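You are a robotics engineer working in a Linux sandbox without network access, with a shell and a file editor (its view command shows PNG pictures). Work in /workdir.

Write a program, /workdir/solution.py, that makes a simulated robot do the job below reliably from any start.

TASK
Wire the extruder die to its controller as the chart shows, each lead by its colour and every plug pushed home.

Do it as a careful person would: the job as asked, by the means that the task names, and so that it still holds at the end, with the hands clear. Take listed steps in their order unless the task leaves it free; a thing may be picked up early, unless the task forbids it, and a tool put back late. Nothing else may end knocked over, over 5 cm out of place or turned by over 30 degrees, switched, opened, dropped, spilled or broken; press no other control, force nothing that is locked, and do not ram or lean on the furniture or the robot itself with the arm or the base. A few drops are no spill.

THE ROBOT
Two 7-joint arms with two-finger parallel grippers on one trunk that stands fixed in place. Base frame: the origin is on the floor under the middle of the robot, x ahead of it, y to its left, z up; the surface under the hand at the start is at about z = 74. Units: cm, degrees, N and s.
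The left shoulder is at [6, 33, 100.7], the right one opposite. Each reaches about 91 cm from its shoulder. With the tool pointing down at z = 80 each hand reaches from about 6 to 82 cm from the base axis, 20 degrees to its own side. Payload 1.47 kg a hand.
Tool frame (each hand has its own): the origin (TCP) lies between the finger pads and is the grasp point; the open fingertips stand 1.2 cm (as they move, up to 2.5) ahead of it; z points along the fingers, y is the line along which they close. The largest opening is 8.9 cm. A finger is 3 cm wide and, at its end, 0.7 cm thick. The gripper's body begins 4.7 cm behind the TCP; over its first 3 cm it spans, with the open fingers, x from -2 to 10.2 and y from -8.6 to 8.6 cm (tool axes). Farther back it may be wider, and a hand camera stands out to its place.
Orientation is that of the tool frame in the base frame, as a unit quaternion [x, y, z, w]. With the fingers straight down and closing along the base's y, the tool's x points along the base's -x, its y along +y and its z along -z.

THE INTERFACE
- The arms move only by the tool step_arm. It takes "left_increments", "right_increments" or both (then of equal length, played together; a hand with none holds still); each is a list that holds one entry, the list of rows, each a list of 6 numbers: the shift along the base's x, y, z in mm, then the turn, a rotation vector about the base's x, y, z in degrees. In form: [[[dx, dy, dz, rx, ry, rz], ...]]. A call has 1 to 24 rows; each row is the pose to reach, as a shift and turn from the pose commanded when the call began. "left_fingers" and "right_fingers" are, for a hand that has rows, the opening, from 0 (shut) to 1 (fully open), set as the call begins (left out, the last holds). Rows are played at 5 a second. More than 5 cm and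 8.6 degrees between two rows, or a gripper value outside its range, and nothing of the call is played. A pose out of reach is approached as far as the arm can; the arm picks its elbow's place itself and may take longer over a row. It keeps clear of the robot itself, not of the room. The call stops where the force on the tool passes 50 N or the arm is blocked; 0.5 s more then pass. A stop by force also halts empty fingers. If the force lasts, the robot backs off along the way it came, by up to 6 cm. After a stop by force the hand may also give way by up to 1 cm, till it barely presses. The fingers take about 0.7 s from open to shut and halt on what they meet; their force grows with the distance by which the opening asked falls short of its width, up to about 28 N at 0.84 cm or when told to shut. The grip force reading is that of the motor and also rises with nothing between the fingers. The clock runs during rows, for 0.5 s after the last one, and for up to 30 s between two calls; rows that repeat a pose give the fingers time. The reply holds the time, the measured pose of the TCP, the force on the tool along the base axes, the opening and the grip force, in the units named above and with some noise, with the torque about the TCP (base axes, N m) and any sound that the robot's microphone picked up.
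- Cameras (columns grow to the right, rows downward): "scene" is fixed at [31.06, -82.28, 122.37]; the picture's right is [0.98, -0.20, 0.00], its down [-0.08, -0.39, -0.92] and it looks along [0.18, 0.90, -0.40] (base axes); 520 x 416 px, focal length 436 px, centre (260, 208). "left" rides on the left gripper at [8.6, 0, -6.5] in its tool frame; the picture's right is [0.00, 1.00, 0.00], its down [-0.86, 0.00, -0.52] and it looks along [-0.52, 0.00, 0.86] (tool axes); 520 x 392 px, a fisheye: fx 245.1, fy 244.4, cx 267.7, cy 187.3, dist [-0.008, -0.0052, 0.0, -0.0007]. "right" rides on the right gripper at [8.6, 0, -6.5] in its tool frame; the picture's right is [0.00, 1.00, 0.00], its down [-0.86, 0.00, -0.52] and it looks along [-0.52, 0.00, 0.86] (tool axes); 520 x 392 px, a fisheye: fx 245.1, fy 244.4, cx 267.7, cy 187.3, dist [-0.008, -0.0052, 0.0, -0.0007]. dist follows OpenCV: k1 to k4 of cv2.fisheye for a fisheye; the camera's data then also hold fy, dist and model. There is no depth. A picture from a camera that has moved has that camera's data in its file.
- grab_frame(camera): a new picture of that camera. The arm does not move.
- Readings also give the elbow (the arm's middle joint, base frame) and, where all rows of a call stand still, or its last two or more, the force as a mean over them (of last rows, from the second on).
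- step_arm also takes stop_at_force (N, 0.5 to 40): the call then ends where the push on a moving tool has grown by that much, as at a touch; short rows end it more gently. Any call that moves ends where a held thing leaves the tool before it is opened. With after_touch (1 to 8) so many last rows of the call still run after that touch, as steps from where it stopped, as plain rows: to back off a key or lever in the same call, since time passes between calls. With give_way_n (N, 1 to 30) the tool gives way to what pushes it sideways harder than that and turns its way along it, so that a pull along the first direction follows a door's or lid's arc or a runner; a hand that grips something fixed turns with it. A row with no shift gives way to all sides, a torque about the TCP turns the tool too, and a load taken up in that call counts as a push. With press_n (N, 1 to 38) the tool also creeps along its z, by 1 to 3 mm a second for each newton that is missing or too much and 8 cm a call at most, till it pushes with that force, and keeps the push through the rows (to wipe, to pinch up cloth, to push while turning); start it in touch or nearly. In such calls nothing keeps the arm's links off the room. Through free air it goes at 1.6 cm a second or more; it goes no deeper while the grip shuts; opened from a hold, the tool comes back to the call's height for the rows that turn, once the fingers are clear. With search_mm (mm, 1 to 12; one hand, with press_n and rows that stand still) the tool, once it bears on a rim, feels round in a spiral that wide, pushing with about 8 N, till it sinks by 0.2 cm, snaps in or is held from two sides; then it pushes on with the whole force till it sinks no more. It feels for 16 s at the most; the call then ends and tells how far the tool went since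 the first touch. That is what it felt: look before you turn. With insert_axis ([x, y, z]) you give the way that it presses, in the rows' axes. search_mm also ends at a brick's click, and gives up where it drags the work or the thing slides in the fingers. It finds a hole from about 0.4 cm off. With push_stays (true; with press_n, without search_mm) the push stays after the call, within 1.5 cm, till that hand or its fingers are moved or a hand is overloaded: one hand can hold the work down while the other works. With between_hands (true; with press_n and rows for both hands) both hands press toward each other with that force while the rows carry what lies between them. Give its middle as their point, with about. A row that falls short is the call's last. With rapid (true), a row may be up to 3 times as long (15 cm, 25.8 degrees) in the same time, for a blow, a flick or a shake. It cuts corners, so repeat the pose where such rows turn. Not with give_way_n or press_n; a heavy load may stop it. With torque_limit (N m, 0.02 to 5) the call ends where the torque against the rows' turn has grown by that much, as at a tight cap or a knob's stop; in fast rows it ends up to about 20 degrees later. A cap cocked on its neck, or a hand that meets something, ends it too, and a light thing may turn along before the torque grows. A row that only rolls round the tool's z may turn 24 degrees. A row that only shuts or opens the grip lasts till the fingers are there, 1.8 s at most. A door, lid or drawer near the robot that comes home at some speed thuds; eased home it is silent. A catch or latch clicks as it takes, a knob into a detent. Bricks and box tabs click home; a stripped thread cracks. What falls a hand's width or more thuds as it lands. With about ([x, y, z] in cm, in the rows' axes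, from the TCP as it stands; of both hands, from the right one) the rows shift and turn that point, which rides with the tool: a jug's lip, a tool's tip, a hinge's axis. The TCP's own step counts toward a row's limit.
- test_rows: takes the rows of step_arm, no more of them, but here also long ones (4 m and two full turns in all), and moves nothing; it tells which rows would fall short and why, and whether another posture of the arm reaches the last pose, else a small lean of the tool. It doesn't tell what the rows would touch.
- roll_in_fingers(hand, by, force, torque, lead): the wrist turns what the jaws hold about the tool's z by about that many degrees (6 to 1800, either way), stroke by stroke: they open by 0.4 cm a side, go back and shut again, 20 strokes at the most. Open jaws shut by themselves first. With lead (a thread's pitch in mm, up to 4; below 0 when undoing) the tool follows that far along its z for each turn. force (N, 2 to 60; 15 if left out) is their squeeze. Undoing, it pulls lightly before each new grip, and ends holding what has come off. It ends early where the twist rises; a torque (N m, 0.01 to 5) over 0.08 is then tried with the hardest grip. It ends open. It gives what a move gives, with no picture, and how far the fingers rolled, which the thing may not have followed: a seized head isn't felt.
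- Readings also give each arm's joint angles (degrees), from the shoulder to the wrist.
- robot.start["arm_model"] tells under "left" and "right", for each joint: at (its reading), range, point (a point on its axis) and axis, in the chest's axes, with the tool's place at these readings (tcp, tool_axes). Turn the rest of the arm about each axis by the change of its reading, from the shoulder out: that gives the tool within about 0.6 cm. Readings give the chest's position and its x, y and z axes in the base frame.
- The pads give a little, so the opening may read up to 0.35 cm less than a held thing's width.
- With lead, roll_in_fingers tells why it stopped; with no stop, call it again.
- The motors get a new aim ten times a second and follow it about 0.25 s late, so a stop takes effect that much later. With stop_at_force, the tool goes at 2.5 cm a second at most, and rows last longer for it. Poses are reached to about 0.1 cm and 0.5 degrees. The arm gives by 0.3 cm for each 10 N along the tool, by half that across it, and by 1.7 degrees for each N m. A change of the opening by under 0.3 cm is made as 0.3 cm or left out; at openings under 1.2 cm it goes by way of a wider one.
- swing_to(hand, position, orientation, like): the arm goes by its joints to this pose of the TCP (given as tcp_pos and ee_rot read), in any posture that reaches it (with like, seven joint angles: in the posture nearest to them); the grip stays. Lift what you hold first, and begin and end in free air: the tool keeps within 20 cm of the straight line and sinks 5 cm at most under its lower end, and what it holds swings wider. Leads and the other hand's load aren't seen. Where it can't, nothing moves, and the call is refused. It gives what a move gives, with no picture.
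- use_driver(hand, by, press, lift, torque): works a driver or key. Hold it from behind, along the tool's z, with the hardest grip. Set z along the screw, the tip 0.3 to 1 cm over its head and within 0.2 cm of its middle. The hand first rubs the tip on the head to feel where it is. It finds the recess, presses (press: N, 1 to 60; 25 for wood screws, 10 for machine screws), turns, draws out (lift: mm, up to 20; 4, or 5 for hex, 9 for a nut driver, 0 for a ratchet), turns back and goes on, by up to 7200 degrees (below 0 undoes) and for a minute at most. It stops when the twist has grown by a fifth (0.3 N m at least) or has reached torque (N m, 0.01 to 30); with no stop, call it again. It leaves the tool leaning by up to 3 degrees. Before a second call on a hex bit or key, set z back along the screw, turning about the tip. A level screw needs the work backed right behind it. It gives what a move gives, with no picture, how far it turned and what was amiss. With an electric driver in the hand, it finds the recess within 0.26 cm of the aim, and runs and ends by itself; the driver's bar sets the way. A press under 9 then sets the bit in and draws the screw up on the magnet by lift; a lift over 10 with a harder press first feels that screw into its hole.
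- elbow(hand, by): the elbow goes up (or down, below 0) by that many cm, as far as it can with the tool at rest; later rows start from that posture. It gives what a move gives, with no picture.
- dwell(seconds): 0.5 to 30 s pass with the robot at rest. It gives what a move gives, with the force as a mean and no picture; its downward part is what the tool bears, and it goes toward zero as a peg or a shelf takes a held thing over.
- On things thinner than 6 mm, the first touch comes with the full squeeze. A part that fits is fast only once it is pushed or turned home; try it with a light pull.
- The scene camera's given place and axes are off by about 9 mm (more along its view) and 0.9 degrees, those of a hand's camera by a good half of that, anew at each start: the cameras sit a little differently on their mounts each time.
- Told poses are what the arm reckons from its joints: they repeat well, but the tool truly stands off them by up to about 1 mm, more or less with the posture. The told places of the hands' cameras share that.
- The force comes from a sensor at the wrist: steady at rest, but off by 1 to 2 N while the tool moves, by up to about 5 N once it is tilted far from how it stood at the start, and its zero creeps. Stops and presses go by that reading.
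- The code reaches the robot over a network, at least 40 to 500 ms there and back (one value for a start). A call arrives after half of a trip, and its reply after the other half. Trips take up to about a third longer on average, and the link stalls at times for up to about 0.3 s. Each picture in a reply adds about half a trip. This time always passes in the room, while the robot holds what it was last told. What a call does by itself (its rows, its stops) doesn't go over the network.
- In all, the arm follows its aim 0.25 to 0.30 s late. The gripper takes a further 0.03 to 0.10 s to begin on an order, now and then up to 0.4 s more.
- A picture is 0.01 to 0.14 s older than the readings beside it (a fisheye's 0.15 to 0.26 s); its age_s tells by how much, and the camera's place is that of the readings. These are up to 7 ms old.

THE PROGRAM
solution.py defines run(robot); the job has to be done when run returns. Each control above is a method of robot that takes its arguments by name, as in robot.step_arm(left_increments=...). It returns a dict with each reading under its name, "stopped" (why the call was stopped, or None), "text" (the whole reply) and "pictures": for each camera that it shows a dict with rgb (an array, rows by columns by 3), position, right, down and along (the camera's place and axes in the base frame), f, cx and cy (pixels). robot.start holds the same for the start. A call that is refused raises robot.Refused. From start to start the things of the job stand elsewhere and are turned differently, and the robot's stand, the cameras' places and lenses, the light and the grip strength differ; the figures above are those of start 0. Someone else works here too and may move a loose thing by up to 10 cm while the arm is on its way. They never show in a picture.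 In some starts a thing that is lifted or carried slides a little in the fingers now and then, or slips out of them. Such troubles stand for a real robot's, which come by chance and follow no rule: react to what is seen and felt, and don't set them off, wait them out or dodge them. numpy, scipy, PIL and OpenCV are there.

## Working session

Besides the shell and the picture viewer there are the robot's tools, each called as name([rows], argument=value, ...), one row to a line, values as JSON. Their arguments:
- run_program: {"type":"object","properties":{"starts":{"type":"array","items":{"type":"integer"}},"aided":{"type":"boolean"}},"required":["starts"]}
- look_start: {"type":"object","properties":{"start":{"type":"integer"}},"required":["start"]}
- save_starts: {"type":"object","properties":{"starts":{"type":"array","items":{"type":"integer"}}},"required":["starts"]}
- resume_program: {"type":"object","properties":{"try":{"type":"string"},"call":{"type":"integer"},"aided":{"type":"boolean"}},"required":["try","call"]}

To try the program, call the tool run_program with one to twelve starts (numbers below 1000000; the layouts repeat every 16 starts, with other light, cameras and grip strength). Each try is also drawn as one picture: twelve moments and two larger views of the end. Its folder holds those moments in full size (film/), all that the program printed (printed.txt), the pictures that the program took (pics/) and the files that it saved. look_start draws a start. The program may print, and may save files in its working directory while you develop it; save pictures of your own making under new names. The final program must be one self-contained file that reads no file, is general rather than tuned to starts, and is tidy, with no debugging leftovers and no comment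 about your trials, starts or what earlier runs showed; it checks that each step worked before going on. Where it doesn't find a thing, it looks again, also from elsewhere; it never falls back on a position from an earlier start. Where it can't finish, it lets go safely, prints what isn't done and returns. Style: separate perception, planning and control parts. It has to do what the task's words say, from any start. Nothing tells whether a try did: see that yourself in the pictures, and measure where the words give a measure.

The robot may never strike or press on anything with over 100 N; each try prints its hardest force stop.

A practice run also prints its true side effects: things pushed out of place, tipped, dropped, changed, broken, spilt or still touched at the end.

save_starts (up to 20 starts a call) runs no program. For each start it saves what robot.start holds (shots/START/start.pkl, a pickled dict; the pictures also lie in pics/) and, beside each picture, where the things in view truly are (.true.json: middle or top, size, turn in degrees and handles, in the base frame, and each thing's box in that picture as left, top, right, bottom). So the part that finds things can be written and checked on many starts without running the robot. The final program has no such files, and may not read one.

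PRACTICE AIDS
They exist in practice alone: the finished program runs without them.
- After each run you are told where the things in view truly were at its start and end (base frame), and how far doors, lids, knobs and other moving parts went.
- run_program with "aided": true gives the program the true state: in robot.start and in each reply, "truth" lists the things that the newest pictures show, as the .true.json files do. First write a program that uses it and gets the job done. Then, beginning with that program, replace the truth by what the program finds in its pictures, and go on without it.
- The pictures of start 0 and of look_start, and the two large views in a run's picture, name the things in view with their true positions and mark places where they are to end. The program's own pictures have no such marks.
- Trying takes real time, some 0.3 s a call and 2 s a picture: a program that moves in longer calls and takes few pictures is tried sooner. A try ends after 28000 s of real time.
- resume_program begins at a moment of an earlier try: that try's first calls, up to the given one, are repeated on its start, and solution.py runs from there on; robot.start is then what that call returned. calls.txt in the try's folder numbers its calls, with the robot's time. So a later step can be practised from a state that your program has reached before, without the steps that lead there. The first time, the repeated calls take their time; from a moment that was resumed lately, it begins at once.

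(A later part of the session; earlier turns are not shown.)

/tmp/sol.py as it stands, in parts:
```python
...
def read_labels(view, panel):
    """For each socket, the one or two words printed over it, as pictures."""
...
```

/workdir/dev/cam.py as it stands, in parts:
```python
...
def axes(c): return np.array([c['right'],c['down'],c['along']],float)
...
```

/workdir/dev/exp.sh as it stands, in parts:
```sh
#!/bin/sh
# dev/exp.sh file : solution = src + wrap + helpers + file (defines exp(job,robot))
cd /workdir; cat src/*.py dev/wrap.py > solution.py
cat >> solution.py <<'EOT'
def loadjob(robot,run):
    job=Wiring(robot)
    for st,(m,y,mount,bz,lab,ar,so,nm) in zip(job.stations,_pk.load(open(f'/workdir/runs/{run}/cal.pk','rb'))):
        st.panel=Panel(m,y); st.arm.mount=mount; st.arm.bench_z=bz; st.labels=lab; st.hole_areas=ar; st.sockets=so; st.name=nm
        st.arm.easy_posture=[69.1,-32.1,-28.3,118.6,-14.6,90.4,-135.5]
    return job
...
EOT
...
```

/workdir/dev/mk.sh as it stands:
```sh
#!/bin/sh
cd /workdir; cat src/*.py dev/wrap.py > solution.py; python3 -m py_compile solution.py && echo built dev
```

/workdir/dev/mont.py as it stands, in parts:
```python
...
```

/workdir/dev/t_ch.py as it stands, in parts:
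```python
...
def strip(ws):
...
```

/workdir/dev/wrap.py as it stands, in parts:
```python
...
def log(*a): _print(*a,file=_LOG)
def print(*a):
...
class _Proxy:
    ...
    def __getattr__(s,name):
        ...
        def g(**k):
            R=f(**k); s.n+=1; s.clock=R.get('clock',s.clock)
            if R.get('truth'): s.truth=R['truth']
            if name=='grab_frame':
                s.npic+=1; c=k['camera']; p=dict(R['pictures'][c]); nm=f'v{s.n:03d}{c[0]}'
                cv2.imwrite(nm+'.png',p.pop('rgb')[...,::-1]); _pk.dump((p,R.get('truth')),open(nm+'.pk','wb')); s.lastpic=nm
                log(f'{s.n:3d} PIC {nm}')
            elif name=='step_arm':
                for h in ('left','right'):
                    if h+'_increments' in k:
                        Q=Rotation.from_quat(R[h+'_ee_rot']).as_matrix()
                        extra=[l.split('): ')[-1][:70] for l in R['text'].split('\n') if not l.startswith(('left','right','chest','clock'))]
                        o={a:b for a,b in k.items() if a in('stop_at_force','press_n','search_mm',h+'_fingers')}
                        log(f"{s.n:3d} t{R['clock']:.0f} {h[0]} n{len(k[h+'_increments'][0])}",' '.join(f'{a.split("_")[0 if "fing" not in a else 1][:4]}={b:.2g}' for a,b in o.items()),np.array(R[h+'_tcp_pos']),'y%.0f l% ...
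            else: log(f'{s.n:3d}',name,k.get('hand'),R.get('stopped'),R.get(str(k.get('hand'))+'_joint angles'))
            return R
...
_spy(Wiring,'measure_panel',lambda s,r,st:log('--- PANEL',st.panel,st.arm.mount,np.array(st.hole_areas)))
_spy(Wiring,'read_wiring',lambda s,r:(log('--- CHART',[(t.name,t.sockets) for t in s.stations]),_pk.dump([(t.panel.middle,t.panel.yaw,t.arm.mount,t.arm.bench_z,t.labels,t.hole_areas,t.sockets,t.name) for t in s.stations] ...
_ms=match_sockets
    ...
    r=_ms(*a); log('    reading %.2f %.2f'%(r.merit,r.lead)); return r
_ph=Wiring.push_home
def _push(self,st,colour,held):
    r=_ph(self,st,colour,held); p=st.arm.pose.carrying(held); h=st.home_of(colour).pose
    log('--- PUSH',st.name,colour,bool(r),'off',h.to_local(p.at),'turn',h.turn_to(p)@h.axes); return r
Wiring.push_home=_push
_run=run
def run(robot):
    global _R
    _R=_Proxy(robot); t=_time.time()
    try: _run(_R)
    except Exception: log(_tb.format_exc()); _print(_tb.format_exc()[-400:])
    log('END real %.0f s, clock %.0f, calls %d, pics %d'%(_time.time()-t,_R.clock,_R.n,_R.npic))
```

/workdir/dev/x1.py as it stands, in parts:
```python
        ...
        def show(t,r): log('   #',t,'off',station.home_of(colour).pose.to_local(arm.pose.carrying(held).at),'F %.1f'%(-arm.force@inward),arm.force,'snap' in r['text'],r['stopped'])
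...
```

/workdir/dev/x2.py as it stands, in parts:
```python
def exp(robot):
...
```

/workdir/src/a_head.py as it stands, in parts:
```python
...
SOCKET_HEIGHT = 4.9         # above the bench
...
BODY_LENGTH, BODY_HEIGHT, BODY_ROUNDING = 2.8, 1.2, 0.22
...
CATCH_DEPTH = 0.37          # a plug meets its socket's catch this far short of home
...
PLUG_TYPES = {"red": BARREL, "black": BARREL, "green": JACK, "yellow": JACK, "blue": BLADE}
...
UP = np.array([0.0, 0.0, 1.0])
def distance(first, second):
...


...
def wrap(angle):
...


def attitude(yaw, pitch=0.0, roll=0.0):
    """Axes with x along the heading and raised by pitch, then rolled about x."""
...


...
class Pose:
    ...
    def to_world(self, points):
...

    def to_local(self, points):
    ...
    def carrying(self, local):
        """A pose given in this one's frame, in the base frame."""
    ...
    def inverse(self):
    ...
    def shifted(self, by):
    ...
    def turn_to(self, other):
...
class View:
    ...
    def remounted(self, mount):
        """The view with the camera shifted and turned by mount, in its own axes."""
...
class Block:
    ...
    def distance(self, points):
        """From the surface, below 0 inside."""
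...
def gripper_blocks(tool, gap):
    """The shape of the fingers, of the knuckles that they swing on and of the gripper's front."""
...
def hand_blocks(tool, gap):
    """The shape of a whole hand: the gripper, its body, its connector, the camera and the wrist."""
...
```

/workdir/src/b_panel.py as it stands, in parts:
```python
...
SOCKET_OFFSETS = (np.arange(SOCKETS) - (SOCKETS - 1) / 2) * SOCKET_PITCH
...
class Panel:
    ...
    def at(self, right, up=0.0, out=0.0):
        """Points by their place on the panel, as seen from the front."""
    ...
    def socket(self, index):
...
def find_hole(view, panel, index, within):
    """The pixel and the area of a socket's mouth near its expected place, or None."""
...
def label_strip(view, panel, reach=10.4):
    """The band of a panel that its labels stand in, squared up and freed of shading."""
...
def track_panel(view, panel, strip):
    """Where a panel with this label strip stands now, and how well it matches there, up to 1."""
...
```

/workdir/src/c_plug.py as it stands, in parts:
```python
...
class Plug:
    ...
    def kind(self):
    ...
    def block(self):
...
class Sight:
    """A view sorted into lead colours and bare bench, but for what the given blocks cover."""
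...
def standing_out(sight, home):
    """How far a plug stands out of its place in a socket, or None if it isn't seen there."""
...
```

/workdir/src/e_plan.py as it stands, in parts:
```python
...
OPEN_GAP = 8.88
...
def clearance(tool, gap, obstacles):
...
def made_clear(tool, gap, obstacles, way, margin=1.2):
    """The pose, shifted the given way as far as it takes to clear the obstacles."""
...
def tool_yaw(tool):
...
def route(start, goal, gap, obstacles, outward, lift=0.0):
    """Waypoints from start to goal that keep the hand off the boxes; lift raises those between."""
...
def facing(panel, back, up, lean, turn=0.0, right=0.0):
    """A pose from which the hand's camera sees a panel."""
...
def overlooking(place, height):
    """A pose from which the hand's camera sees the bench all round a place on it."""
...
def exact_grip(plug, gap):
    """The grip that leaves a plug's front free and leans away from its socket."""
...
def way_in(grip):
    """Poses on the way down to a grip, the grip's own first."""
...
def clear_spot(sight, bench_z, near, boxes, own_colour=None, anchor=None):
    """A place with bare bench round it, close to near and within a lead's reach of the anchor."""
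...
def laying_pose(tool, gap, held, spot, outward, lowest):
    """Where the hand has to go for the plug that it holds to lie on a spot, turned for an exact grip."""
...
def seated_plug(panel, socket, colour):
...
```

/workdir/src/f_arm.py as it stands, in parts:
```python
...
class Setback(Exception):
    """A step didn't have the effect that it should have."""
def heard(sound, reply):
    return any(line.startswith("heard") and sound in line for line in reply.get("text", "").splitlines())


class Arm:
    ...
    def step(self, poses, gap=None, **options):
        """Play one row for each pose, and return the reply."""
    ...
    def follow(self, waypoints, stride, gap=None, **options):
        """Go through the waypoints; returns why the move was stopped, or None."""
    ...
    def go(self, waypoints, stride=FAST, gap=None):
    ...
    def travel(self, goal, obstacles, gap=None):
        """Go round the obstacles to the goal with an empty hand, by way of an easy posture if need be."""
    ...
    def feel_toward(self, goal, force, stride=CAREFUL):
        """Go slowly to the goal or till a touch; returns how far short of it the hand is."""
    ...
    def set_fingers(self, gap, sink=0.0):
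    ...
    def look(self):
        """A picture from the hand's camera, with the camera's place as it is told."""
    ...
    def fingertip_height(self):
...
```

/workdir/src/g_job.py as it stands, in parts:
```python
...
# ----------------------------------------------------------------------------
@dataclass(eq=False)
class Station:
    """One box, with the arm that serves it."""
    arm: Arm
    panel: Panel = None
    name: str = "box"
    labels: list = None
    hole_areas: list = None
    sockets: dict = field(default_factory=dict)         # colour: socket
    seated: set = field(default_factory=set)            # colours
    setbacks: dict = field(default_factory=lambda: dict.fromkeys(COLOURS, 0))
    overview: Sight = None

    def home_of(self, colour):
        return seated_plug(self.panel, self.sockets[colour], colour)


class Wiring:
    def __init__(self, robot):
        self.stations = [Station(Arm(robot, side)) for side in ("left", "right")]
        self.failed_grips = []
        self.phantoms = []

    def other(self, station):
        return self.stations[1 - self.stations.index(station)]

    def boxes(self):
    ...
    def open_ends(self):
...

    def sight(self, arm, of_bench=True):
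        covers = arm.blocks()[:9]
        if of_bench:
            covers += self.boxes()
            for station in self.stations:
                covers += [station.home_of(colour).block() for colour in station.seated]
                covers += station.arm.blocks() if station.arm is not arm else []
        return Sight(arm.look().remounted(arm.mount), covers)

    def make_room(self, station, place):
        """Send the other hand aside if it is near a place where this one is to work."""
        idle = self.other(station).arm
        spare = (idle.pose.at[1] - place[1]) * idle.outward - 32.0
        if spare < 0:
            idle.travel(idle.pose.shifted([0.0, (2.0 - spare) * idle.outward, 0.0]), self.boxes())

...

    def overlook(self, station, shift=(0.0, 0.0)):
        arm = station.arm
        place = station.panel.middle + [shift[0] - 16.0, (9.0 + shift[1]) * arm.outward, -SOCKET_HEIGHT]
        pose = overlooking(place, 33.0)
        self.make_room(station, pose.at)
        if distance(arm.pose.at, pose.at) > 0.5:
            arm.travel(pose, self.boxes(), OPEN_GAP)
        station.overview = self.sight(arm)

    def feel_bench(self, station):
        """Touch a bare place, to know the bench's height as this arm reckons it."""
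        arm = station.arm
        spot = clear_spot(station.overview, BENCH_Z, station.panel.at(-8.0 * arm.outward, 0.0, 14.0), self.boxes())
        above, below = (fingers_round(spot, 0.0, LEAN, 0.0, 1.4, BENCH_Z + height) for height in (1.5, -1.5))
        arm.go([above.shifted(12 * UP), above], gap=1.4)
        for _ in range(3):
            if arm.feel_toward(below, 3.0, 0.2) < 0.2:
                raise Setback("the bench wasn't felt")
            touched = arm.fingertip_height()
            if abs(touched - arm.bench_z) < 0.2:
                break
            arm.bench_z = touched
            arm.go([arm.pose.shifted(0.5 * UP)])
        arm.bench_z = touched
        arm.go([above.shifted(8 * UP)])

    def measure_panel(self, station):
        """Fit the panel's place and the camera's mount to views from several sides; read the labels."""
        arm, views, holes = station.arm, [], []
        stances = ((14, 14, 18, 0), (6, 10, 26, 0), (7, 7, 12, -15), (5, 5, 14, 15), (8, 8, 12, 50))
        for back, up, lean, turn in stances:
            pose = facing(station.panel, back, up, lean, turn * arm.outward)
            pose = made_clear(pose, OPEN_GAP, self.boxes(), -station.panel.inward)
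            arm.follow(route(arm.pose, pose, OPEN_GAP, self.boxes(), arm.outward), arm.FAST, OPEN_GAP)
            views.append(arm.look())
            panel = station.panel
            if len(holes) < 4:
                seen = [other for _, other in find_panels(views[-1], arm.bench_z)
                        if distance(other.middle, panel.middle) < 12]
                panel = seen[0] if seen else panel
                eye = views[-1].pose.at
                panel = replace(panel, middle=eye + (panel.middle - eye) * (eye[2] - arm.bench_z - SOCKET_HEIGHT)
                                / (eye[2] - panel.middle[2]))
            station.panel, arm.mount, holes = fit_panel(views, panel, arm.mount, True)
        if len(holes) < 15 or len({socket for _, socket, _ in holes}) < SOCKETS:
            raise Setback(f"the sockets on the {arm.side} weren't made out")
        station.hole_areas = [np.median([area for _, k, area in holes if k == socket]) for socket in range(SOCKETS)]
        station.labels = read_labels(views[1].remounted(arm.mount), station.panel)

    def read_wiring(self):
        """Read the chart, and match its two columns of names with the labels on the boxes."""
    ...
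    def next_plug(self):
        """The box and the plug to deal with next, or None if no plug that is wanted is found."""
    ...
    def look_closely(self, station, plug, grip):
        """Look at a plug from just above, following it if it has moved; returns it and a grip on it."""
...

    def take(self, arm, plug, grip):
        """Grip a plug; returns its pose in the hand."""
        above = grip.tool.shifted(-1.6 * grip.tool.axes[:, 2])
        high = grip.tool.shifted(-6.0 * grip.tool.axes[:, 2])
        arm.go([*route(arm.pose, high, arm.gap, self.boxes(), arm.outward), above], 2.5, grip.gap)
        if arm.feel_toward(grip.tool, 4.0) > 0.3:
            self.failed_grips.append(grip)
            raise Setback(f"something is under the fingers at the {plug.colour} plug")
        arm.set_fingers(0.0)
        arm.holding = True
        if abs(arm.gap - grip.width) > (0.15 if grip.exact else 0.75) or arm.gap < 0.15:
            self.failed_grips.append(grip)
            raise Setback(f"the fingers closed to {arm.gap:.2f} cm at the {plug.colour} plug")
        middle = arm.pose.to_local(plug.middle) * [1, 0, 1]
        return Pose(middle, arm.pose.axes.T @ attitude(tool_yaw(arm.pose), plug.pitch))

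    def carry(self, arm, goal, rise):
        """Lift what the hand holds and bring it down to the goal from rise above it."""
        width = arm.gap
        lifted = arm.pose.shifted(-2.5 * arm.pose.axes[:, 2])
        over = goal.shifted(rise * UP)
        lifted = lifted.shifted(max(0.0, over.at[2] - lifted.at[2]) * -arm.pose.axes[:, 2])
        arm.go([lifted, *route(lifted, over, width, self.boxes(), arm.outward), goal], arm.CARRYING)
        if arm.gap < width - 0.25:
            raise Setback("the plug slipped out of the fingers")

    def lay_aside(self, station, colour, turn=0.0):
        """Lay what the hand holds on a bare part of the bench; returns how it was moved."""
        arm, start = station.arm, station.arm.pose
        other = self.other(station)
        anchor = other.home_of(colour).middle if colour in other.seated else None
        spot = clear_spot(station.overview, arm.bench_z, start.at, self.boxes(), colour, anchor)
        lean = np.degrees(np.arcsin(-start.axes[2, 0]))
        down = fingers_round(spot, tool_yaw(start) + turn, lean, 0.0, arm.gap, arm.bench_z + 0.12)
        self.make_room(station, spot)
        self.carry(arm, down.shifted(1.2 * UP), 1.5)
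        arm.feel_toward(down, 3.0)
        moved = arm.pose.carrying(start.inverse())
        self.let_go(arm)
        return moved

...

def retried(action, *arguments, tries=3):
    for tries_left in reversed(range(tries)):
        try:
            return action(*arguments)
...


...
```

```bash
cd /workdir && python3 - <<'EOF'
p='src/f_arm.py'; s=open(p).read()
s=s.replace('''line.startswith("heard") and sound in line''','''"heard" in line and sound in line''')
open(p,'w').write(s)

p='src/g_job.py'; s=open(p).read()
s=s.replace('''    hole_areas: list = None
''','''    label_strip: np.ndarray = None
    hole_areas: list = None
''')
i=s.index('    def sight(self'); j=s.index('    def make_room')
s=s[:i]+'''    def sight(self, arm, view=None):
        """What the hand's camera shows of the bench."""
        covers = gripper_blocks(arm.pose, arm.gap) + self.boxes()
        for station in self.stations:
            covers += [station.home_of(colour).block() for colour in station.seated]
            covers += hand_blocks(station.arm.pose, station.arm.gap) if station.arm is not arm else []
        return Sight(view or arm.look().remounted(arm.mount), covers)

'''+s[j:]
i=s.index('    def overlook(self'); j=s.index('    def feel_bench')
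s=s[:i]+'''    def overlook(self, station, shift=(0.0, 0.0)):
        """Take an overview of the bench before a box, and follow the box if it has been moved."""
        arm = station.arm
        for _ in range(3):
            place = station.panel.middle + [shift[0] - 16.0, (9.0 + shift[1]) * arm.outward, -SOCKET_HEIGHT]
            pose = overlooking(place, 33.0)
            self.make_room(station, pose.at)
            if distance(arm.pose.at, pose.at) > 0.5 or arm.gap < OPEN_GAP - 1.0:
                arm.travel(pose, self.boxes(), OPEN_GAP)
            view = arm.look().remounted(arm.mount)
            if station.label_strip is None or any(shift) or station.follow_box(view) < 2.0:
                break
        station.overview = self.sight(arm, view)

'''+s[j:]
s=s.replace('''        return seated_plug(self.panel, self.sockets[colour], colour)
''','''        return seated_plug(self.panel, self.sockets[colour], colour)

    def follow_box(self, view):
        """Bring the panel's place up to date; returns how far its sockets have moved."""
        panel, likeness = track_panel(view, self.panel, self.label_strip)
        moved = distance(panel.at(SOCKET_OFFSETS), self.panel.at(SOCKET_OFFSETS)).max()
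        if likeness < 0.7 or moved < 0.3:
            return 0.0
        self.panel = panel
        return moved
''')
s=s.replace('''        station.labels = read_labels(views[1].remounted(arm.mount), station.panel)
''','''        station.labels = read_labels(views[1].remounted(arm.mount), station.panel)
        station.label_strip = label_strip(views[0].remounted(arm.mount), station.panel)
''')
i=s.index('    def take(self'); j=s.index('def retried')
s=s[:i]+'''    def take(self, arm, plug, grip):
        """Go down round a plug, slowly where a box is near, and grip it."""
        is_tight = min(clearance(tool, grip.gap, self.boxes()) for tool in way_in(grip)) < 1.3
        high, low = (grip.tool.shifted(-back * grip.tool.axes[:, 2]) for back in (9.0, 8.5 if is_tight else 1.6))
        arm.go([*route(arm.pose, high, arm.gap, self.boxes(), arm.outward), low], 2.5, grip.gap)
        if arm.feel_toward(grip.tool, 4.0, 0.5 if is_tight else 0.3) > 0.3:
            self.failed_grips.append(grip)
            raise Setback(f"something is under the fingers at the {plug.colour} plug")
        arm.set_fingers(0.0, sink=(grip.gap - grip.width) / 2 * abs(grip.tool.axes[2, 1]))
        if abs(arm.gap - grip.width) > (0.15 if grip.exact else 0.75) or arm.gap < 0.15:
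            self.failed_grips.append(grip)
            raise Setback(f"the fingers closed to {arm.gap:.2f} cm at the {plug.colour} plug")
        arm.held = arm.pose.inverse().carrying(plug.pose)
        if grip.exact:
            arm.held = Pose(arm.held.at * [1, 0, 1], arm.pose.axes.T @ attitude(tool_yaw(arm.pose)))

    def carry(self, arm, goal, rise):
        """Lift what the hand holds and bring it down to the goal from rise above it."""
        width = arm.gap
        over = goal.shifted(rise * UP)
        lifted = arm.pose.shifted(-max(2.5, over.at[2] - arm.pose.at[2]) * arm.pose.axes[:, 2])
        stopped = arm.follow([lifted, *route(lifted, over, width, self.boxes(), arm.outward), goal], arm.CARRYING)
        if arm.gap < width - 0.25:
            arm.held = None
            raise Setback("the plug slipped out of the fingers")
        if stopped:
            raise Setback(f"the {arm.side} hand was stopped with the plug: {stopped}")

    def lay_aside(self, station, colour):
        """Lay the plug that the hand holds on a bare part of the bench."""
        arm, other = station.arm, self.other(station)
        anchor = other.home_of(colour).middle if colour in other.seated else None
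        spot = clear_spot(station.overview, arm.bench_z, arm.pose.to_world(arm.held.at), self.boxes(), colour, anchor)
        down = laying_pose(arm.pose, arm.gap, arm.held, spot, arm.outward, arm.bench_z + 0.1)
        down = made_clear(down, arm.gap + 1.1, self.boxes(), -station.panel.inward)
        self.make_room(station, down.at)
        self.carry(arm, down.shifted(1.2 * UP), 1.5)
        arm.feel_toward(down, 3.0)
        self.let_go(arm)

    def let_go(self, arm):
        arm.set_fingers(max(arm.gap, min(arm.gap + 1.0, 2.9)))
        arm.held = None
        arm.follow([arm.pose.shifted(-6.0 * arm.pose.axes[:, 2])], 1.5)

    def is_fast(self, arm, inward):
        """Whether the held plug stays in its socket under a light pull."""
        start = arm.pose.at
        for _ in range(2):
            arm.feel_toward(arm.pose.shifted(-0.6 * inward), 3.0, 0.06)
            if arm.force @ inward > 1.5:
                break
        return (start - arm.pose.at) @ inward < 0.2

    def push_home(self, station, colour):
        """Feel the held plug into its socket and push it past the catch; returns whether it is fast.

        The push is one of limited length, so that a box that gives way to it can't go far.
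        """
        arm, inward = station.arm, station.panel.inward
        tip = arm.pose.carrying(arm.held).to_world([BODY_LENGTH / 2 + PLUG_TYPES[colour].pin, 0.0, 0.0])
        reply = arm.step([arm.pose] * 3, press_n=9.0, search_mm=5.0, insert_axis=inward.tolist(),
                         about=(tip - arm.pose.at).tolist())
        short = (station.home_of(colour).middle - arm.pose.to_world(arm.held.at)) @ inward
        if not reply["stopped"] and short > CATCH_DEPTH + 0.2:
            return False
        for _ in range(2):
            if heard("snap", reply):
                return True
            reply = arm.step([arm.pose.shifted(depth * inward) for depth in (0.3, 0.6, 0.8, 1.0, 1.0, 1.0, 0.6, CATCH_DEPTH)])
        return heard("snap", reply) or self.is_fast(arm, inward)

    def plug_in(self, station, colour):
        arm, inward = station.arm, station.panel.inward
        home = station.home_of(colour).pose.carrying(arm.held.inverse())
        before = home.shifted(-(PLUG_TYPES[colour].pin + 0.3) * inward)
        self.make_room(station, home.at)
        self.carry(arm, before.shifted(-2.0 * inward), 2.5)
        arm.feel_toward(before, 5.0)
        self.finish_plug(station, colour)

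    def finish_plug(self, station, colour):
        arm = station.arm
        if not self.push_home(station, colour):
            arm.go([arm.pose.shifted(-4.0 * station.panel.inward)], 1.0)
            raise Setback(f"the {colour} plug didn't go into the {station.name}")
        station.seated.add(colour)
        self.let_go(arm)

    def connect(self, station, plug, grip):
        self.make_room(station, plug.middle)
        plug, grip = self.look_closely(station, plug, grip)
        self.take(station.arm, plug, grip)
        if grip.exact:
            self.plug_in(station, plug.colour)
        else:
            self.lay_aside(station, plug.colour)

    def reseat(self, station, plug):
        """Push home a plug that stands out of its socket."""
        self.take(station.arm, plug, exact_grip(plug, plug.kind.width + 1.0))
        self.finish_plug(station, plug.colour)

    def attempt(self, action, station, plug, *arguments):
        """Do something with a plug; after a setback lay it down and lift the hand clear."""
        arm = station.arm
        try:
            action(station, plug, *arguments)
            self.phantoms.clear()
            return
        except Setback as setback:
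            print(f"Trying again: {setback}.")
            station.setbacks[plug.colour] += 1
        try:
            if arm.held is not None:
                self.lay_aside(station, plug.colour)
        except Setback as setback:
            print(f"While the {plug.colour} plug was laid down, {setback}.")
        if arm.held is not None or arm.fingertip_height() < arm.bench_z + 8.0:
            self.let_go(arm)

    # --- the job as a whole ---

    def inspect(self, station):
        """Look whether the plugs in a box are still home, and push home again any that isn't."""
        arm = station.arm
        pose = made_clear(facing(station.panel, 3.0, 11.0, 8.0), OPEN_GAP, self.boxes(), -station.panel.inward)
        self.make_room(station, pose.at)
        arm.travel(pose, self.boxes(), OPEN_GAP)
        view = arm.look().remounted(arm.mount)
        station.follow_box(view)
        sight = Sight(view, gripper_blocks(arm.pose, arm.gap))
        for colour in sorted(station.seated):
            home = station.home_of(colour)
            out = standing_out(sight, home)
            if out is None or out > 0.6 * CATCH_DEPTH:
                station.seated.remove(colour)
                if find_hole(view, station.panel, station.sockets[colour], 0.3) is None:
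                    self.attempt(self.reseat, station, replace(home, middle=home.pose.to_world([-(out or 0.0), 0, 0])))

    def wire(self):
        """Plug in one end after another, till all ten have been seen to be home."""
        arms = [station.arm for station in self.stations]
        for _ in range(MOST_ATTEMPTS):
            if not self.open_ends() or any(arm.heard_pop for arm in arms):
                for station in self.stations:
                    station.arm.heard_pop = False
                for station in self.stations:
                    self.inspect(station)
            if self.open_ends():
                choice = self.next_plug()
                if choice is None:
                    raise Setback("no plug that is still wanted was found within reach")
                self.attempt(self.connect, *choice)
            elif not any(arm.heard_pop for arm in arms):
                return

    def withdraw(self):
        for station in self.stations:
            self.overlook(station)


'''+s[j:]
s=s.replace('''@dataclass(eq=False)
class Station:''','''MOST_ATTEMPTS = 36


@dataclass(eq=False)
class Station:''')
open(p,'w').write(s)

p='dev/wrap.py'; s=open(p).read()
i=s.index('_ph=Wiring.push_home'); j=s.index('_run=run')
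s=s[:i]+'''_ph=Wiring.push_home
def _push(self,st,colour):
    r=_ph(self,st,colour); p=st.arm.pose.carrying(st.arm.held); h=st.home_of(colour).pose
    log('--- PUSH',st.name,colour,bool(r),'off',h.to_local(p.at),'turn',h.turn_to(p)@h.axes); return r
Wiring.push_home=_push
def _spyf(name,show):
    f=globals()[name]
    def g(*a,**k):
        r=f(*a,**k); show(r,*a); return r
    globals()[name]=g
_spyf('track_panel',lambda r,v,p,s:log('    track %.2f'%r[1],r[0].middle-p.middle,'%.1f'%(r[0].yaw-p.yaw)))
_spyf('standing_out',lambda r,s,h:log('--- OUT',h.colour,r and round(r,2)))
_spyf('laying_pose',lambda r,t,g,h,spot,*a:log('--- LAY from',t.to_world(h.at),'to',spot,'yaw %.0f -> %.0f'%(wrap(tool_yaw(t)),wrap(tool_yaw(r)))))
MOST_ATTEMPTS=22
'''+s[j:]
s=s.replace("t.sockets,t.name) for t in s.stations]","t.sockets,t.name,t.label_strip) for t in s.stations]")
s=s.replace("if not l.startswith(('left','right','chest','clock'))]","if not l.startswith(('left','right','chest','clock','stops so far'))]")
open(p,'w').write(s)
p='dev/exp.sh'; s=open(p).read()
s=s.replace("lab,ar,so,nm)","lab,ar,so,nm,ls)").replace("st.name=nm","st.name=nm; st.label_strip=ls")
open(p,'w').write(s)
EOF
cat > dev/sum.sh <<'EOF'
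#!/bin/sh
# compact summary of a run's log
for d in "$@"; do echo "## $d"; python3 - "$d" <<'EOT'
import sys,re
L=open(f'/workdir/runs/{sys.argv[1]}/log.txt').read().split('\n'); out=''; call=''; outs=[]
for l in L:
    m=re.match(r'\s*(\d+) ',l)
    if m: call=m.group(1)
    if l.startswith('=== NEXT'):
        m=re.match(r"=== NEXT \('(\w)\w+', '(\w+) \[(.*?)\] y(\S+)",l)
        out+=f'\n{call} '+(f'{m.group(1)} {m.group(2)[:3]} '+','.join('%.0f'%float(x) for x in m.group(3).split()[:2])+f' y{m.group(4)}' if m else 'None')
    elif l.startswith('--- CLOSE'):
        m=re.search(r'(EXACT|rough) gap(\S+) w(\S+) c(\S+) y(\S+) roll(\S+)',l)
        if m.group(1)=='rough': out+=f' rough(w{m.group(3)} c{m.group(4)} r{m.group(6)})'
    elif l.startswith('--- PUSH'):
        m=re.search(r'(True|False) off \[(.*?)\]',l); out+=(' OK ' if m.group(1)=='True' else ' FAIL ')+','.join('%.2f'%float(x) for x in m.group(2).split())
    elif l.startswith('--- LAY'): out+=' lay'+','.join('%.0f'%float(x) for x in re.search(r'to \[(.*?)\]',l).group(1).split()[:2])
    elif l.startswith('--- OUT'): out+=f' [{l.split()[2][:3]} {l.split()[3]}]'
    elif l.startswith('>>>'): out+=f' <{call} '+l[4:110].replace('Trying again: ','')+'>'
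    elif l.startswith('    track'):
        v=[float(x) for x in re.findall(r'-?\d+\.?\d*',l)]
        if v[0]<0.75 or max(abs(v[1]),abs(v[2]))>0.25 or abs(v[4])>1.2: out+=f' TRACK{v[0]},{v[1]},{v[2]},{v[4]}'
    elif l.startswith(('END','Traceback','  File')) or 'Error' in l: out+='\n'+l
    if 'heard' in l and 'snap' not in l: out+=f' {call}:'+l[l.index('heard'):][:20]
    if 'passed its limit' in l and m: out+=f' {call}:HARDSTOP'
    if 'swing_to' in l: out+=f' {call}:swing'
    if m and 'pres=' in l and 'sank' not in l: out+=' (nosink)'
print(out.strip())
EOT
done
EOF
chmod +x dev/sum.sh; dev/mk.sh
```

```text
built dev
```

run_program(starts=[52,54])

```text
start 52: the program ran to its end; ended at 639 s after 270 calls; force stops 0; side effects: none; picture: runs/014_start52/film.png
truly, at the start (base frame, cm): yellow lead middle [38.7, -5.5, 74.2]; yellow plug middle [43.0, 20.5, 74.6], turned -9.0 degrees; yellow plug middle [34.4, -31.4, 74.6], turned 171.0 degrees; red lead middle [42.7, 5.4, 74.3]; red plug middle [39.2, 31.3, 74.6], turned 8.0 degrees; red plug middle [46.1, -20.4, 74.6], turned -173.0 degrees; blue lead middle [54.2, -3.3, 74.4]; blue plug middle [50.2, 22.4, 74.6], turned 10.0 degrees; blue plug middle [59.1, -29.0, 74.6], turned -170.0 degrees; green lead middle [53.1, -6.0, 74.2]; green plug middle [55.6, 20.2, 74.6], turned -5.0 degrees; green plug middle [50.6, -32.2, 74.6], turned 174.0 degrees; black lead middle [57.6, 6.2, 74.2]; black plug middle [56.7, 32.3, 74.6], turned 6.0 degrees; black plug middle [57.9, -19.9, 74.6], turned -179.0 degrees; extruder die middle [70.5, 13.6, 85.7], turned -90.0 degrees
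truly, at the end (base frame, cm): yellow lead middle [50.2, -2.7, 76.2]; yellow plug middle [62.7, 9.6, 78.9], turned -90.0 degrees; yellow plug middle [62.5, -15.7, 78.9], turned -85.0 degrees; red lead middle [51.4, 4.6, 76.7]; red plug middle [62.6, 21.6, 78.9], turned -89.0 degrees; red plug middle [61.9, -11.7, 78.9], turned -86.0 degrees; blue lead middle [51.8, -6.7, 76.0]; blue plug middle [62.5, 5.6, 78.9], turned -90.0 degrees; blue plug middle [62.8, -23.7, 78.9], turned -85.0 degrees; green lead middle [53.8, -2.1, 75.8]; green plug middle [62.8, 17.6, 78.9], turned -90.0 degrees; green plug middle [62.8, -19.6, 78.9], turned -86.0 degrees; black lead middle [52.1, -1.5, 75.3]; black plug middle [62.5, 13.6, 78.9], turned -90.0 degrees; black plug middle [57.9, -24.9, 74.6], turned -169.0 degrees; heater controller middle [70.2, -15.0, 81.2], turned -85.0 degrees
Not done: the black lead isn't plugged into the controller o

start 54: the program ran to its end; ended at 760 s after 363 calls; force stops 0; side effects: none; picture: runs/014_start54/film.png
truly, at the start (base frame, cm): yellow lead middle [29.5, -6.3, 74.2]; yellow plug middle [29.7, 20.0, 74.6], turned -1.0 degrees; yellow plug middle [29.2, -32.6, 74.6], turned 179.0 degrees; red lead middle [33.5, 2.6, 74.2]; red plug middle [29.6, 28.4, 74.6], turned 9.0 degrees; red plug middle [37.5, -23.1, 74.6], turned -171.0 degrees; blue lead middle [43.6, 9.3, 74.2]; blue plug middle [45.0, 35.3, 74.6], turned -3.0 degrees; blue plug middle [42.3, -16.7, 74.6], turned 177.0 degrees; green lead middle [48.7, 12.1, 74.4]; green plug middle [50.7, 38.3, 74.6], turned -5.0 degrees; green plug middle [47.4, -14.3, 74.6], turned 177.0 degrees; black lead middle [47.4, -2.7, 74.3]; black plug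 middle [51.2, 22.6, 74.6], turned -15.0 degrees; black plug middle [45.7, -28.5, 74.6], turned 177.0 degrees; heater controller middle [61.6, -10.5, 81.2], turned -99.0 degrees
truly, at the end (base frame, cm): yellow lead middle [41.4, 5.4, 76.3]; yellow plug middle [53.4, 18.6, 78.9], turned -85.0 degrees; yellow plug middle [54.0, -9.2, 78.9], turned -99.0 degrees; red lead middle [42.9, 11.7, 76.4]; red plug middle [52.1, 30.5, 78.9], turned -82.0 degrees; red plug middle [54.5, -5.2, 78.9], turned -99.0 degrees; blue lead middle [42.8, -2.6, 76.1]; blue plug middle [53.5, 14.6, 78.9], turned -85.0 degrees; blue plug middle [52.5, -17.0, 78.9], turned -99.0 degrees; green lead middle [44.2, 7.0, 76.0]; green plug middle [52.7, 26.6, 78.9], turned -85.0 degrees; green plug middle [53.4, -13.1, 78.9], turned -100.0 degrees; black lead middle [44.5, 6.5, 75.4]; black plug middle [52.5, 26.5, 74.6], turned -29.0 degrees; black plug middle [55.1, -1.3, 78.9], turned -99.0 degrees; heater controller middle [61.6, -10.5, 81.2], turned -99.0 degrees
Not done: the black lead isn't plugged into the die on the l
```

```bash
cd /workdir; dev/sum.sh 014_start52 014_start54
```

```text
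## 014_start52
47 d bla 57,32 y95 OK -0.00,0.05,-0.02
62 d gre 56,20 y85 OK 0.05,-0.04,-0.04
76 c gre 51,-28 y-93 OK 0.15,-0.03,-0.04
90 d blu 50,22 y97 OK 0.12,0.04,-0.03
105 c blu 59,-29 y-84 rough(w1.60 c1.22 r10) lay56,-31
117 c blu 56,-30 y-83 OK 0.09,0.02,0.07
130 c bla 58,-25 y-84 rough(w0.44 c2.49 r0) <134 something is under the fingers at the black plug.>
139 c red 46,-20 y-81 OK 0.13,-0.01,0.07
153 d red 39,30 y99 (nosink) OK -0.00,-0.06,-0.06
167 d yel 43,20 y81 OK 0.14,0.02,0.05
181 c yel 35,-31 y-105 OK 0.15,-0.02,0.02
195 c bla 58,-25 y-77 <197 the black plug isn't where it was seen.>
200 c bla 93,-37 y45 203:swing <204 the right hand was stopped on its way: it fell short.>
207 c bla 92,-37 y41 210:swing <211 the right hand was stopped on its way: it fell short.>
214 c bla 92,-37 y40 217:swing <218 the right hand was stopped on its way: it fell short.>
221 c bla 92,-37 y-154 224:swing <225 the right hand was stopped on its way: it fell short.>
228 c bla 93,-37 y36 231:swing <232 the right hand was stopped on its way: it fell short.>
235 c bla 92,-37 y-152 238:swing <239 the right hand was stopped on its way: it fell short.>
242 c bla 93,-37 y38 245:swing <246 the right hand was stopped on its way: it fell short.>
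249 c bla 92,-38 y95 252:swing <253 the right hand was stopped on its way: it fell short.>
256 c bla 92,-37 y40 259:swing <260 the right hand was stopped on its way: it fell short.>
263 c bla 92,-37 y60 266:swing <267 the right hand was stopped on its way: it fell short.> <270 Not done: the black lead isn't plugged into the controller on the right.>
END real 1017 s, clock 639, calls 270, pics 75
## 014_start54
TRACK0.91,0.26,-0.09,0.2
46 d blu 45,35 y87 OK -0.13,0.07,0.03
60 c blu 43,-18 y-71 OK 0.03,-0.09,-0.01
74 c bla 46,-28 y-93 OK 0.03,-0.10,-0.01
89 d bla 51,23 y76 rough(w1.30 c2.54 r-25) <94 the fingers closed to 0.00 cm at the black plug.>
99 c red 38,-23 y-81 OK 0.03,-0.11,-0.03
113 d red 29,33 y104 OK -0.11,0.10,0.04
127 d gre 51,38 y85 rough(w1.30 c1.43 r-10) lay48,42
139 c gre 47,-10 y-96 rough(w1.30 c1.36 r0) lay40,-13 150:heard: pop
151 c gre 40,-13 y-113 OK 0.03,-0.10,-0.01 [blu 0.19] [red 0.2] [bla 0.01] [blu None] [gre 0.05] [red 0.02]
171 c blu 44,-19 y-22 OK 0.11,-0.08,-0.03
185 d gre 49,34 y84 rough(w1.30 c1.49 r-16) lay45,21
197 d gre 47,23 y29 OK -0.03,0.14,-0.02
211 d yel 30,20 y90 OK -0.13,0.11,0.03
225 c yel 30,-25 y-102 OK 0.01,-0.12,-0.01
247 d bla 82,-38 y69 250:swing <251 the right hand was stopped on its way: it fell short.>
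263 d bla 82,-37 y67 266:swing <267 the right hand was stopped on its way: it fell short.>
279 d bla 82,-37 y68 282:swing <283 the right hand was stopped on its way: it fell short.> TRACK0.87,-0.3,-0.05,0.2
291 d bla 74,-24 y170 296:swing <297 the left hand was stopped on its way: it fell short.>
309 d bla 82,-39 y-110 312:swing <313 the right hand was stopped on its way: it fell short.> TRACK0.87,0.28,-0.05,-0.1
321 d bla 74,-24 y168 326:swing <327 the left hand was stopped on its way: it fell short.>
339 d bla 82,-37 y67 342:swing <343 the right hand was stopped on its way: it fell short.> TRACK0.85,0.26,-0.07,-0.2
355 d bla 82,-37 y66 358:swing <359 the right hand was stopped on its way: it fell short.> <363 Not done: the black lead isn't plugged into the die on the left.>
END real 1227 s, clock 760, calls 363, pics 107
```

```bash
cd /workdir/runs && ls 014_start52/v1[2-9]*.png 014_start54/v0[89]*.png 014_start54/v1[0-6]*.png 014_start54/v2[34]*.png | xargs -n1 basename | tr '\n' ' '; python3 ../dev/mont.py /tmp/m.png 3 1.0 014_start52/v132r.png 014_start52/v139r.png 014_start52/v197r.png 014_start54/v091l.png 014_start54/v098l.png 014_start54/v238l.png; sed -n '/^130 /,/^139 /p' 014_start52/log.txt | cut -c1-200;  sed -n '/^ 89 /,/^ 99 /p' 014_start54/log.txt | cut -c1-200; sed -n '/^139 /,/^151 /p' 014_start54/log.txt | cut -c1-200
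```

```text
v128l.png v130r.png v132r.png v137l.png v139r.png v141r.png v151l.png v153r.png v155l.png v166l.png v167r.png v169l.png v180l.png v181r.png v183r.png v193l.png v195r.png v197r.png v198l.png v087l.png v089r.png v091l.png v098l.png v099r.png v101r.png v111l.png v113r.png v115l.png v126l.png v127r.png v129l.png v138l.png v139r.png v141r.png v149l.png v151r.png v153r.png v164l.png v167r.png v169l.png v237l.png v239r.png v241l.png v243r.png v245l.png v247r.png 130 PIC v130r
    track 0.89 [0.06 0.09 0.  ] 0.0
    loose bla 58,-25,-84 | bla 92,-38,-122 | red 46,-20,-83 | red 39,31,98 | yel 43,20,81 | yel 35,-31,-101
=== NEXT ('controller', 'black [ 57.85 -24.58  74.62] y-84 p0', 'rough gap2.0 w1.30 c1.64 y-84 roll16 [ 57.19 -24.65  76.93]', '')
131 t285 r n12 fing=0.33 [ 57.86 -24.57  87.61] y-84 l-0.2 F-0,1,0 g 2.96 J-10,17,21,112,-7,52,-82
132 PIC v132r
--- CLOSE black [ 57.77 -23.71  74.62] y-80 p0 rough gap1.8 w0.44 c2.49 y-62 roll0 [ 55.91 -16.54  76.52] 
133 t288 r n8 fing=0.2 [ 55.91 -16.55  78.1 ] y-62 l0.1 F0,0,1 g 1.75 J-4,28,23,115,-17,40,-88
134 t290 r n7 stop=4 [ 56.11 -16.6   76.99] y-62 l0.3 F1,0,2 g 1.71 J-3,30,22,115,-18,39,-87 the force on the tool changed by as much
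>>> Trying again: something is under the fingers at the black plug.
135 t292 r n4 fing=0.31 [ 56.1  -16.58  76.95] y-62 l0.4 F1,0,2 g 2.74 J-3,30,22,115,-18,39,-87
136 t294 r n5  [ 56.08 -16.49  82.9 ] y-62 l0.3 F0,0,0 g 2.74 J-5,23,25,114,-14,46,-90
137 PIC v137l
    track 0.84 [0.1  0.07 0.  ] 0.1
138 t296 r n9 fing=1 [ 54.58 -24.59 107.06] y-0 l-12.7 F-0,0,-0 g 8.89 J-18,17,34,79,-6,99,-165
139 PIC v139r
 89 PIC v089r
    track 0.85 [-0.08 -0.03  0.  ] -0.2
    loose bla 51,23,76 | bla 83,-37,53 | gre 47,-13,-86 | gre 51,38,85 | red 37,-23,-81 | red 30,28,99 | yel 30,20,89 | yel 29,-32,-91
=== NEXT ('die', 'black [51.46 22.76 74.63] y76 p0', 'rough gap2.0 w1.30 c2.54 y76 roll-25 [49.95 21.38 77.05]', '')
 90 t176 l n11 fing=0.33 [51.47 22.69 97.59] y76 l0.1 F-0,-0,0 g 2.97 J56,-1,-43,116,-1,65,-91
 91 PIC v091l
--- CLOSE black [51.36 22.86 74.63] y76 p-0 rough gap2.0 w1.30 c2.54 y76 roll-25 [49.85 21.49 77.05] 
 92 t180 l n12 fing=0.23 [46.35 22.44 84.81] y76 l-0.1 F0,-1,-1 g 1.96 J47,-9,-38,158,-30,5,-67
 93 t184 l n19 stop=4 [49.86 21.43 76.97] y76 l-0.2 F0,-1,-1 g 1.96 J0,17,25,147,53,-13,-136
 94 t185 l n4 fing=0 [50.02 21.34 77.49] y76 l-0.0 F-1,-2,11 g 0.0 J0,17,25,147,53,-14,-136
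>>> Trying again: the fingers closed to 0.00 cm at the black plug.
 95 t188 l n4 fing=0.11 [50.04 21.34 77.6 ] y76 l0.1 F-1,-1,3 g 1.01 J1,16,25,147,53,-14,-136
 96 t191 l n5  [47.34 22.04 82.22] y75 l0.0 F-0,-1,-1 g 1.01 J23,-0,-9,158,-5,-3,-86
 97 t195 l n12 fing=1 [ 45.51  31.85 107.  ] y0 l-13.1 F-0,0,0 g 8.89 J35,-6,-32,104,-2,94,-176
 98 PIC v098l
    track 0.82 [-0.03  0.19  0.  ] -0.3
 99 PIC v099r
139 PIC v139r
    track 0.85 [0.03 0.03 0.  ] -0.1
    loose bla 53,25,75 | gre 47,-10,-96 | gre 49,42,86 | yel 30,20,89 | yel 29,-32,-91
=== NEXT ('controller', 'green [ 46.61 -10.38  74.62] y-96 p0', 'EXACT gap2.6 w1.30 c0.00 y-96 roll0 [46.73 -9.28 76.91]', '')
140 t302 r n16 fing=0.33 [ 46.63 -10.41  87.55] y-96 l-0.1 F0,-0,0 g 2.87 J-2,7,31,126,-5,48,-52
141 PIC v141r
--- CLOSE green [ 46.64 -10.67  74.61] y-96 p-0 rough gap2.4 w1.30 c1.36 y-96 roll0 [ 46.64 -10.67  76.63] 
142 t304 r n5 fing=0.27 [ 46.65 -10.65  78.25] y-96 l-0.1 F0,-0,0 g 2.34 J2,19,27,129,-15,35,-45
143 t306 r n7 stop=4 [ 46.62 -10.66  76.67] y-96 l-0.1 F0,-0,0 g 2.34 J2,21,26,130,-17,32,-43
144 t308 r n4 fing=0 [ 46.62 -10.66  76.67] y-96 l-0.1 F0,-0,-0 g 1.33 J2,21,26,130,-17,32,-43
--- LAY from [ 46.64 -10.67  74.61] to [ 39.64 -13.42  74.02] yaw -96 -> -96
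145 t310 r n8  [ 39.71 -13.4   77.85] y-96 l-0.1 F3,-0,0 g 1.29 J-1,8,30,146,-8,28,-48
146 t312 r n6 stop=3 [ 39.66 -13.43  76.69] y-96 l0.1 F3,-0,1 g 1.29 J-0,10,29,146,-11,26,-46
147 t314 r n4 fing=0.26 [ 39.56 -13.47  76.61] y-96 l0.2 F2,-0,0 g 2.31 J-0,10,29,146,-12,26,-46
148 t315 r n6  [ 39.54 -13.37  82.58] y-95 l0.2 F2,-0,-1 g 2.27 J-2,-2,32,145,1,37,-55
149 PIC v149l
    track 0.83 [-0.02  0.09  0.  ] -0.1
150 t319 r n14 fing=1 [ 46.11 -18.32 107.02] y-0 l-13.2 F0,-0,-0 g 8.86 J-1,1,19,97,3,94,-162 heard: pop
151 PIC v151r[ WARN:0@0.027] global loadsave.cpp:275 findDecoder imread_('014_start54/v238l.png'): can't open/read file: check file path/integrity
Traceback (most recent call last):
  File "/workdir/runs/../dev/mont.py", line 13, in <module>
    mont(sys.argv[4:],int(sys.argv[2]),sys.argv[1],float(sys.argv[3]))
    ~~~~^^^^^^^^^^^^^^^^^^^^^^^^^^^^^^^^^^^^^^^^^^^^^^^^^^^^^^^^^^^^^^
  File "/workdir/runs/../dev/mont.py", line 4, in mont
    ims=[cv2.cvtColor(i,cv2.COLOR_GRAY2BGR) if i.ndim==2 else i for i in ims]
                                               ^^^^^^
AttributeError: 'NoneType' object has no attribute 'ndim'
```

```bash
cd /workdir/runs && python3 ../dev/mont.py /tmp/m.png 3 1.0 014_start52/v132r.png 014_start52/v195r.png 014_start52/v197r.png 014_start54/v141r.png 014_start54/v151r.png 014_start54/v237l.png
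```

```text
(no output)
```

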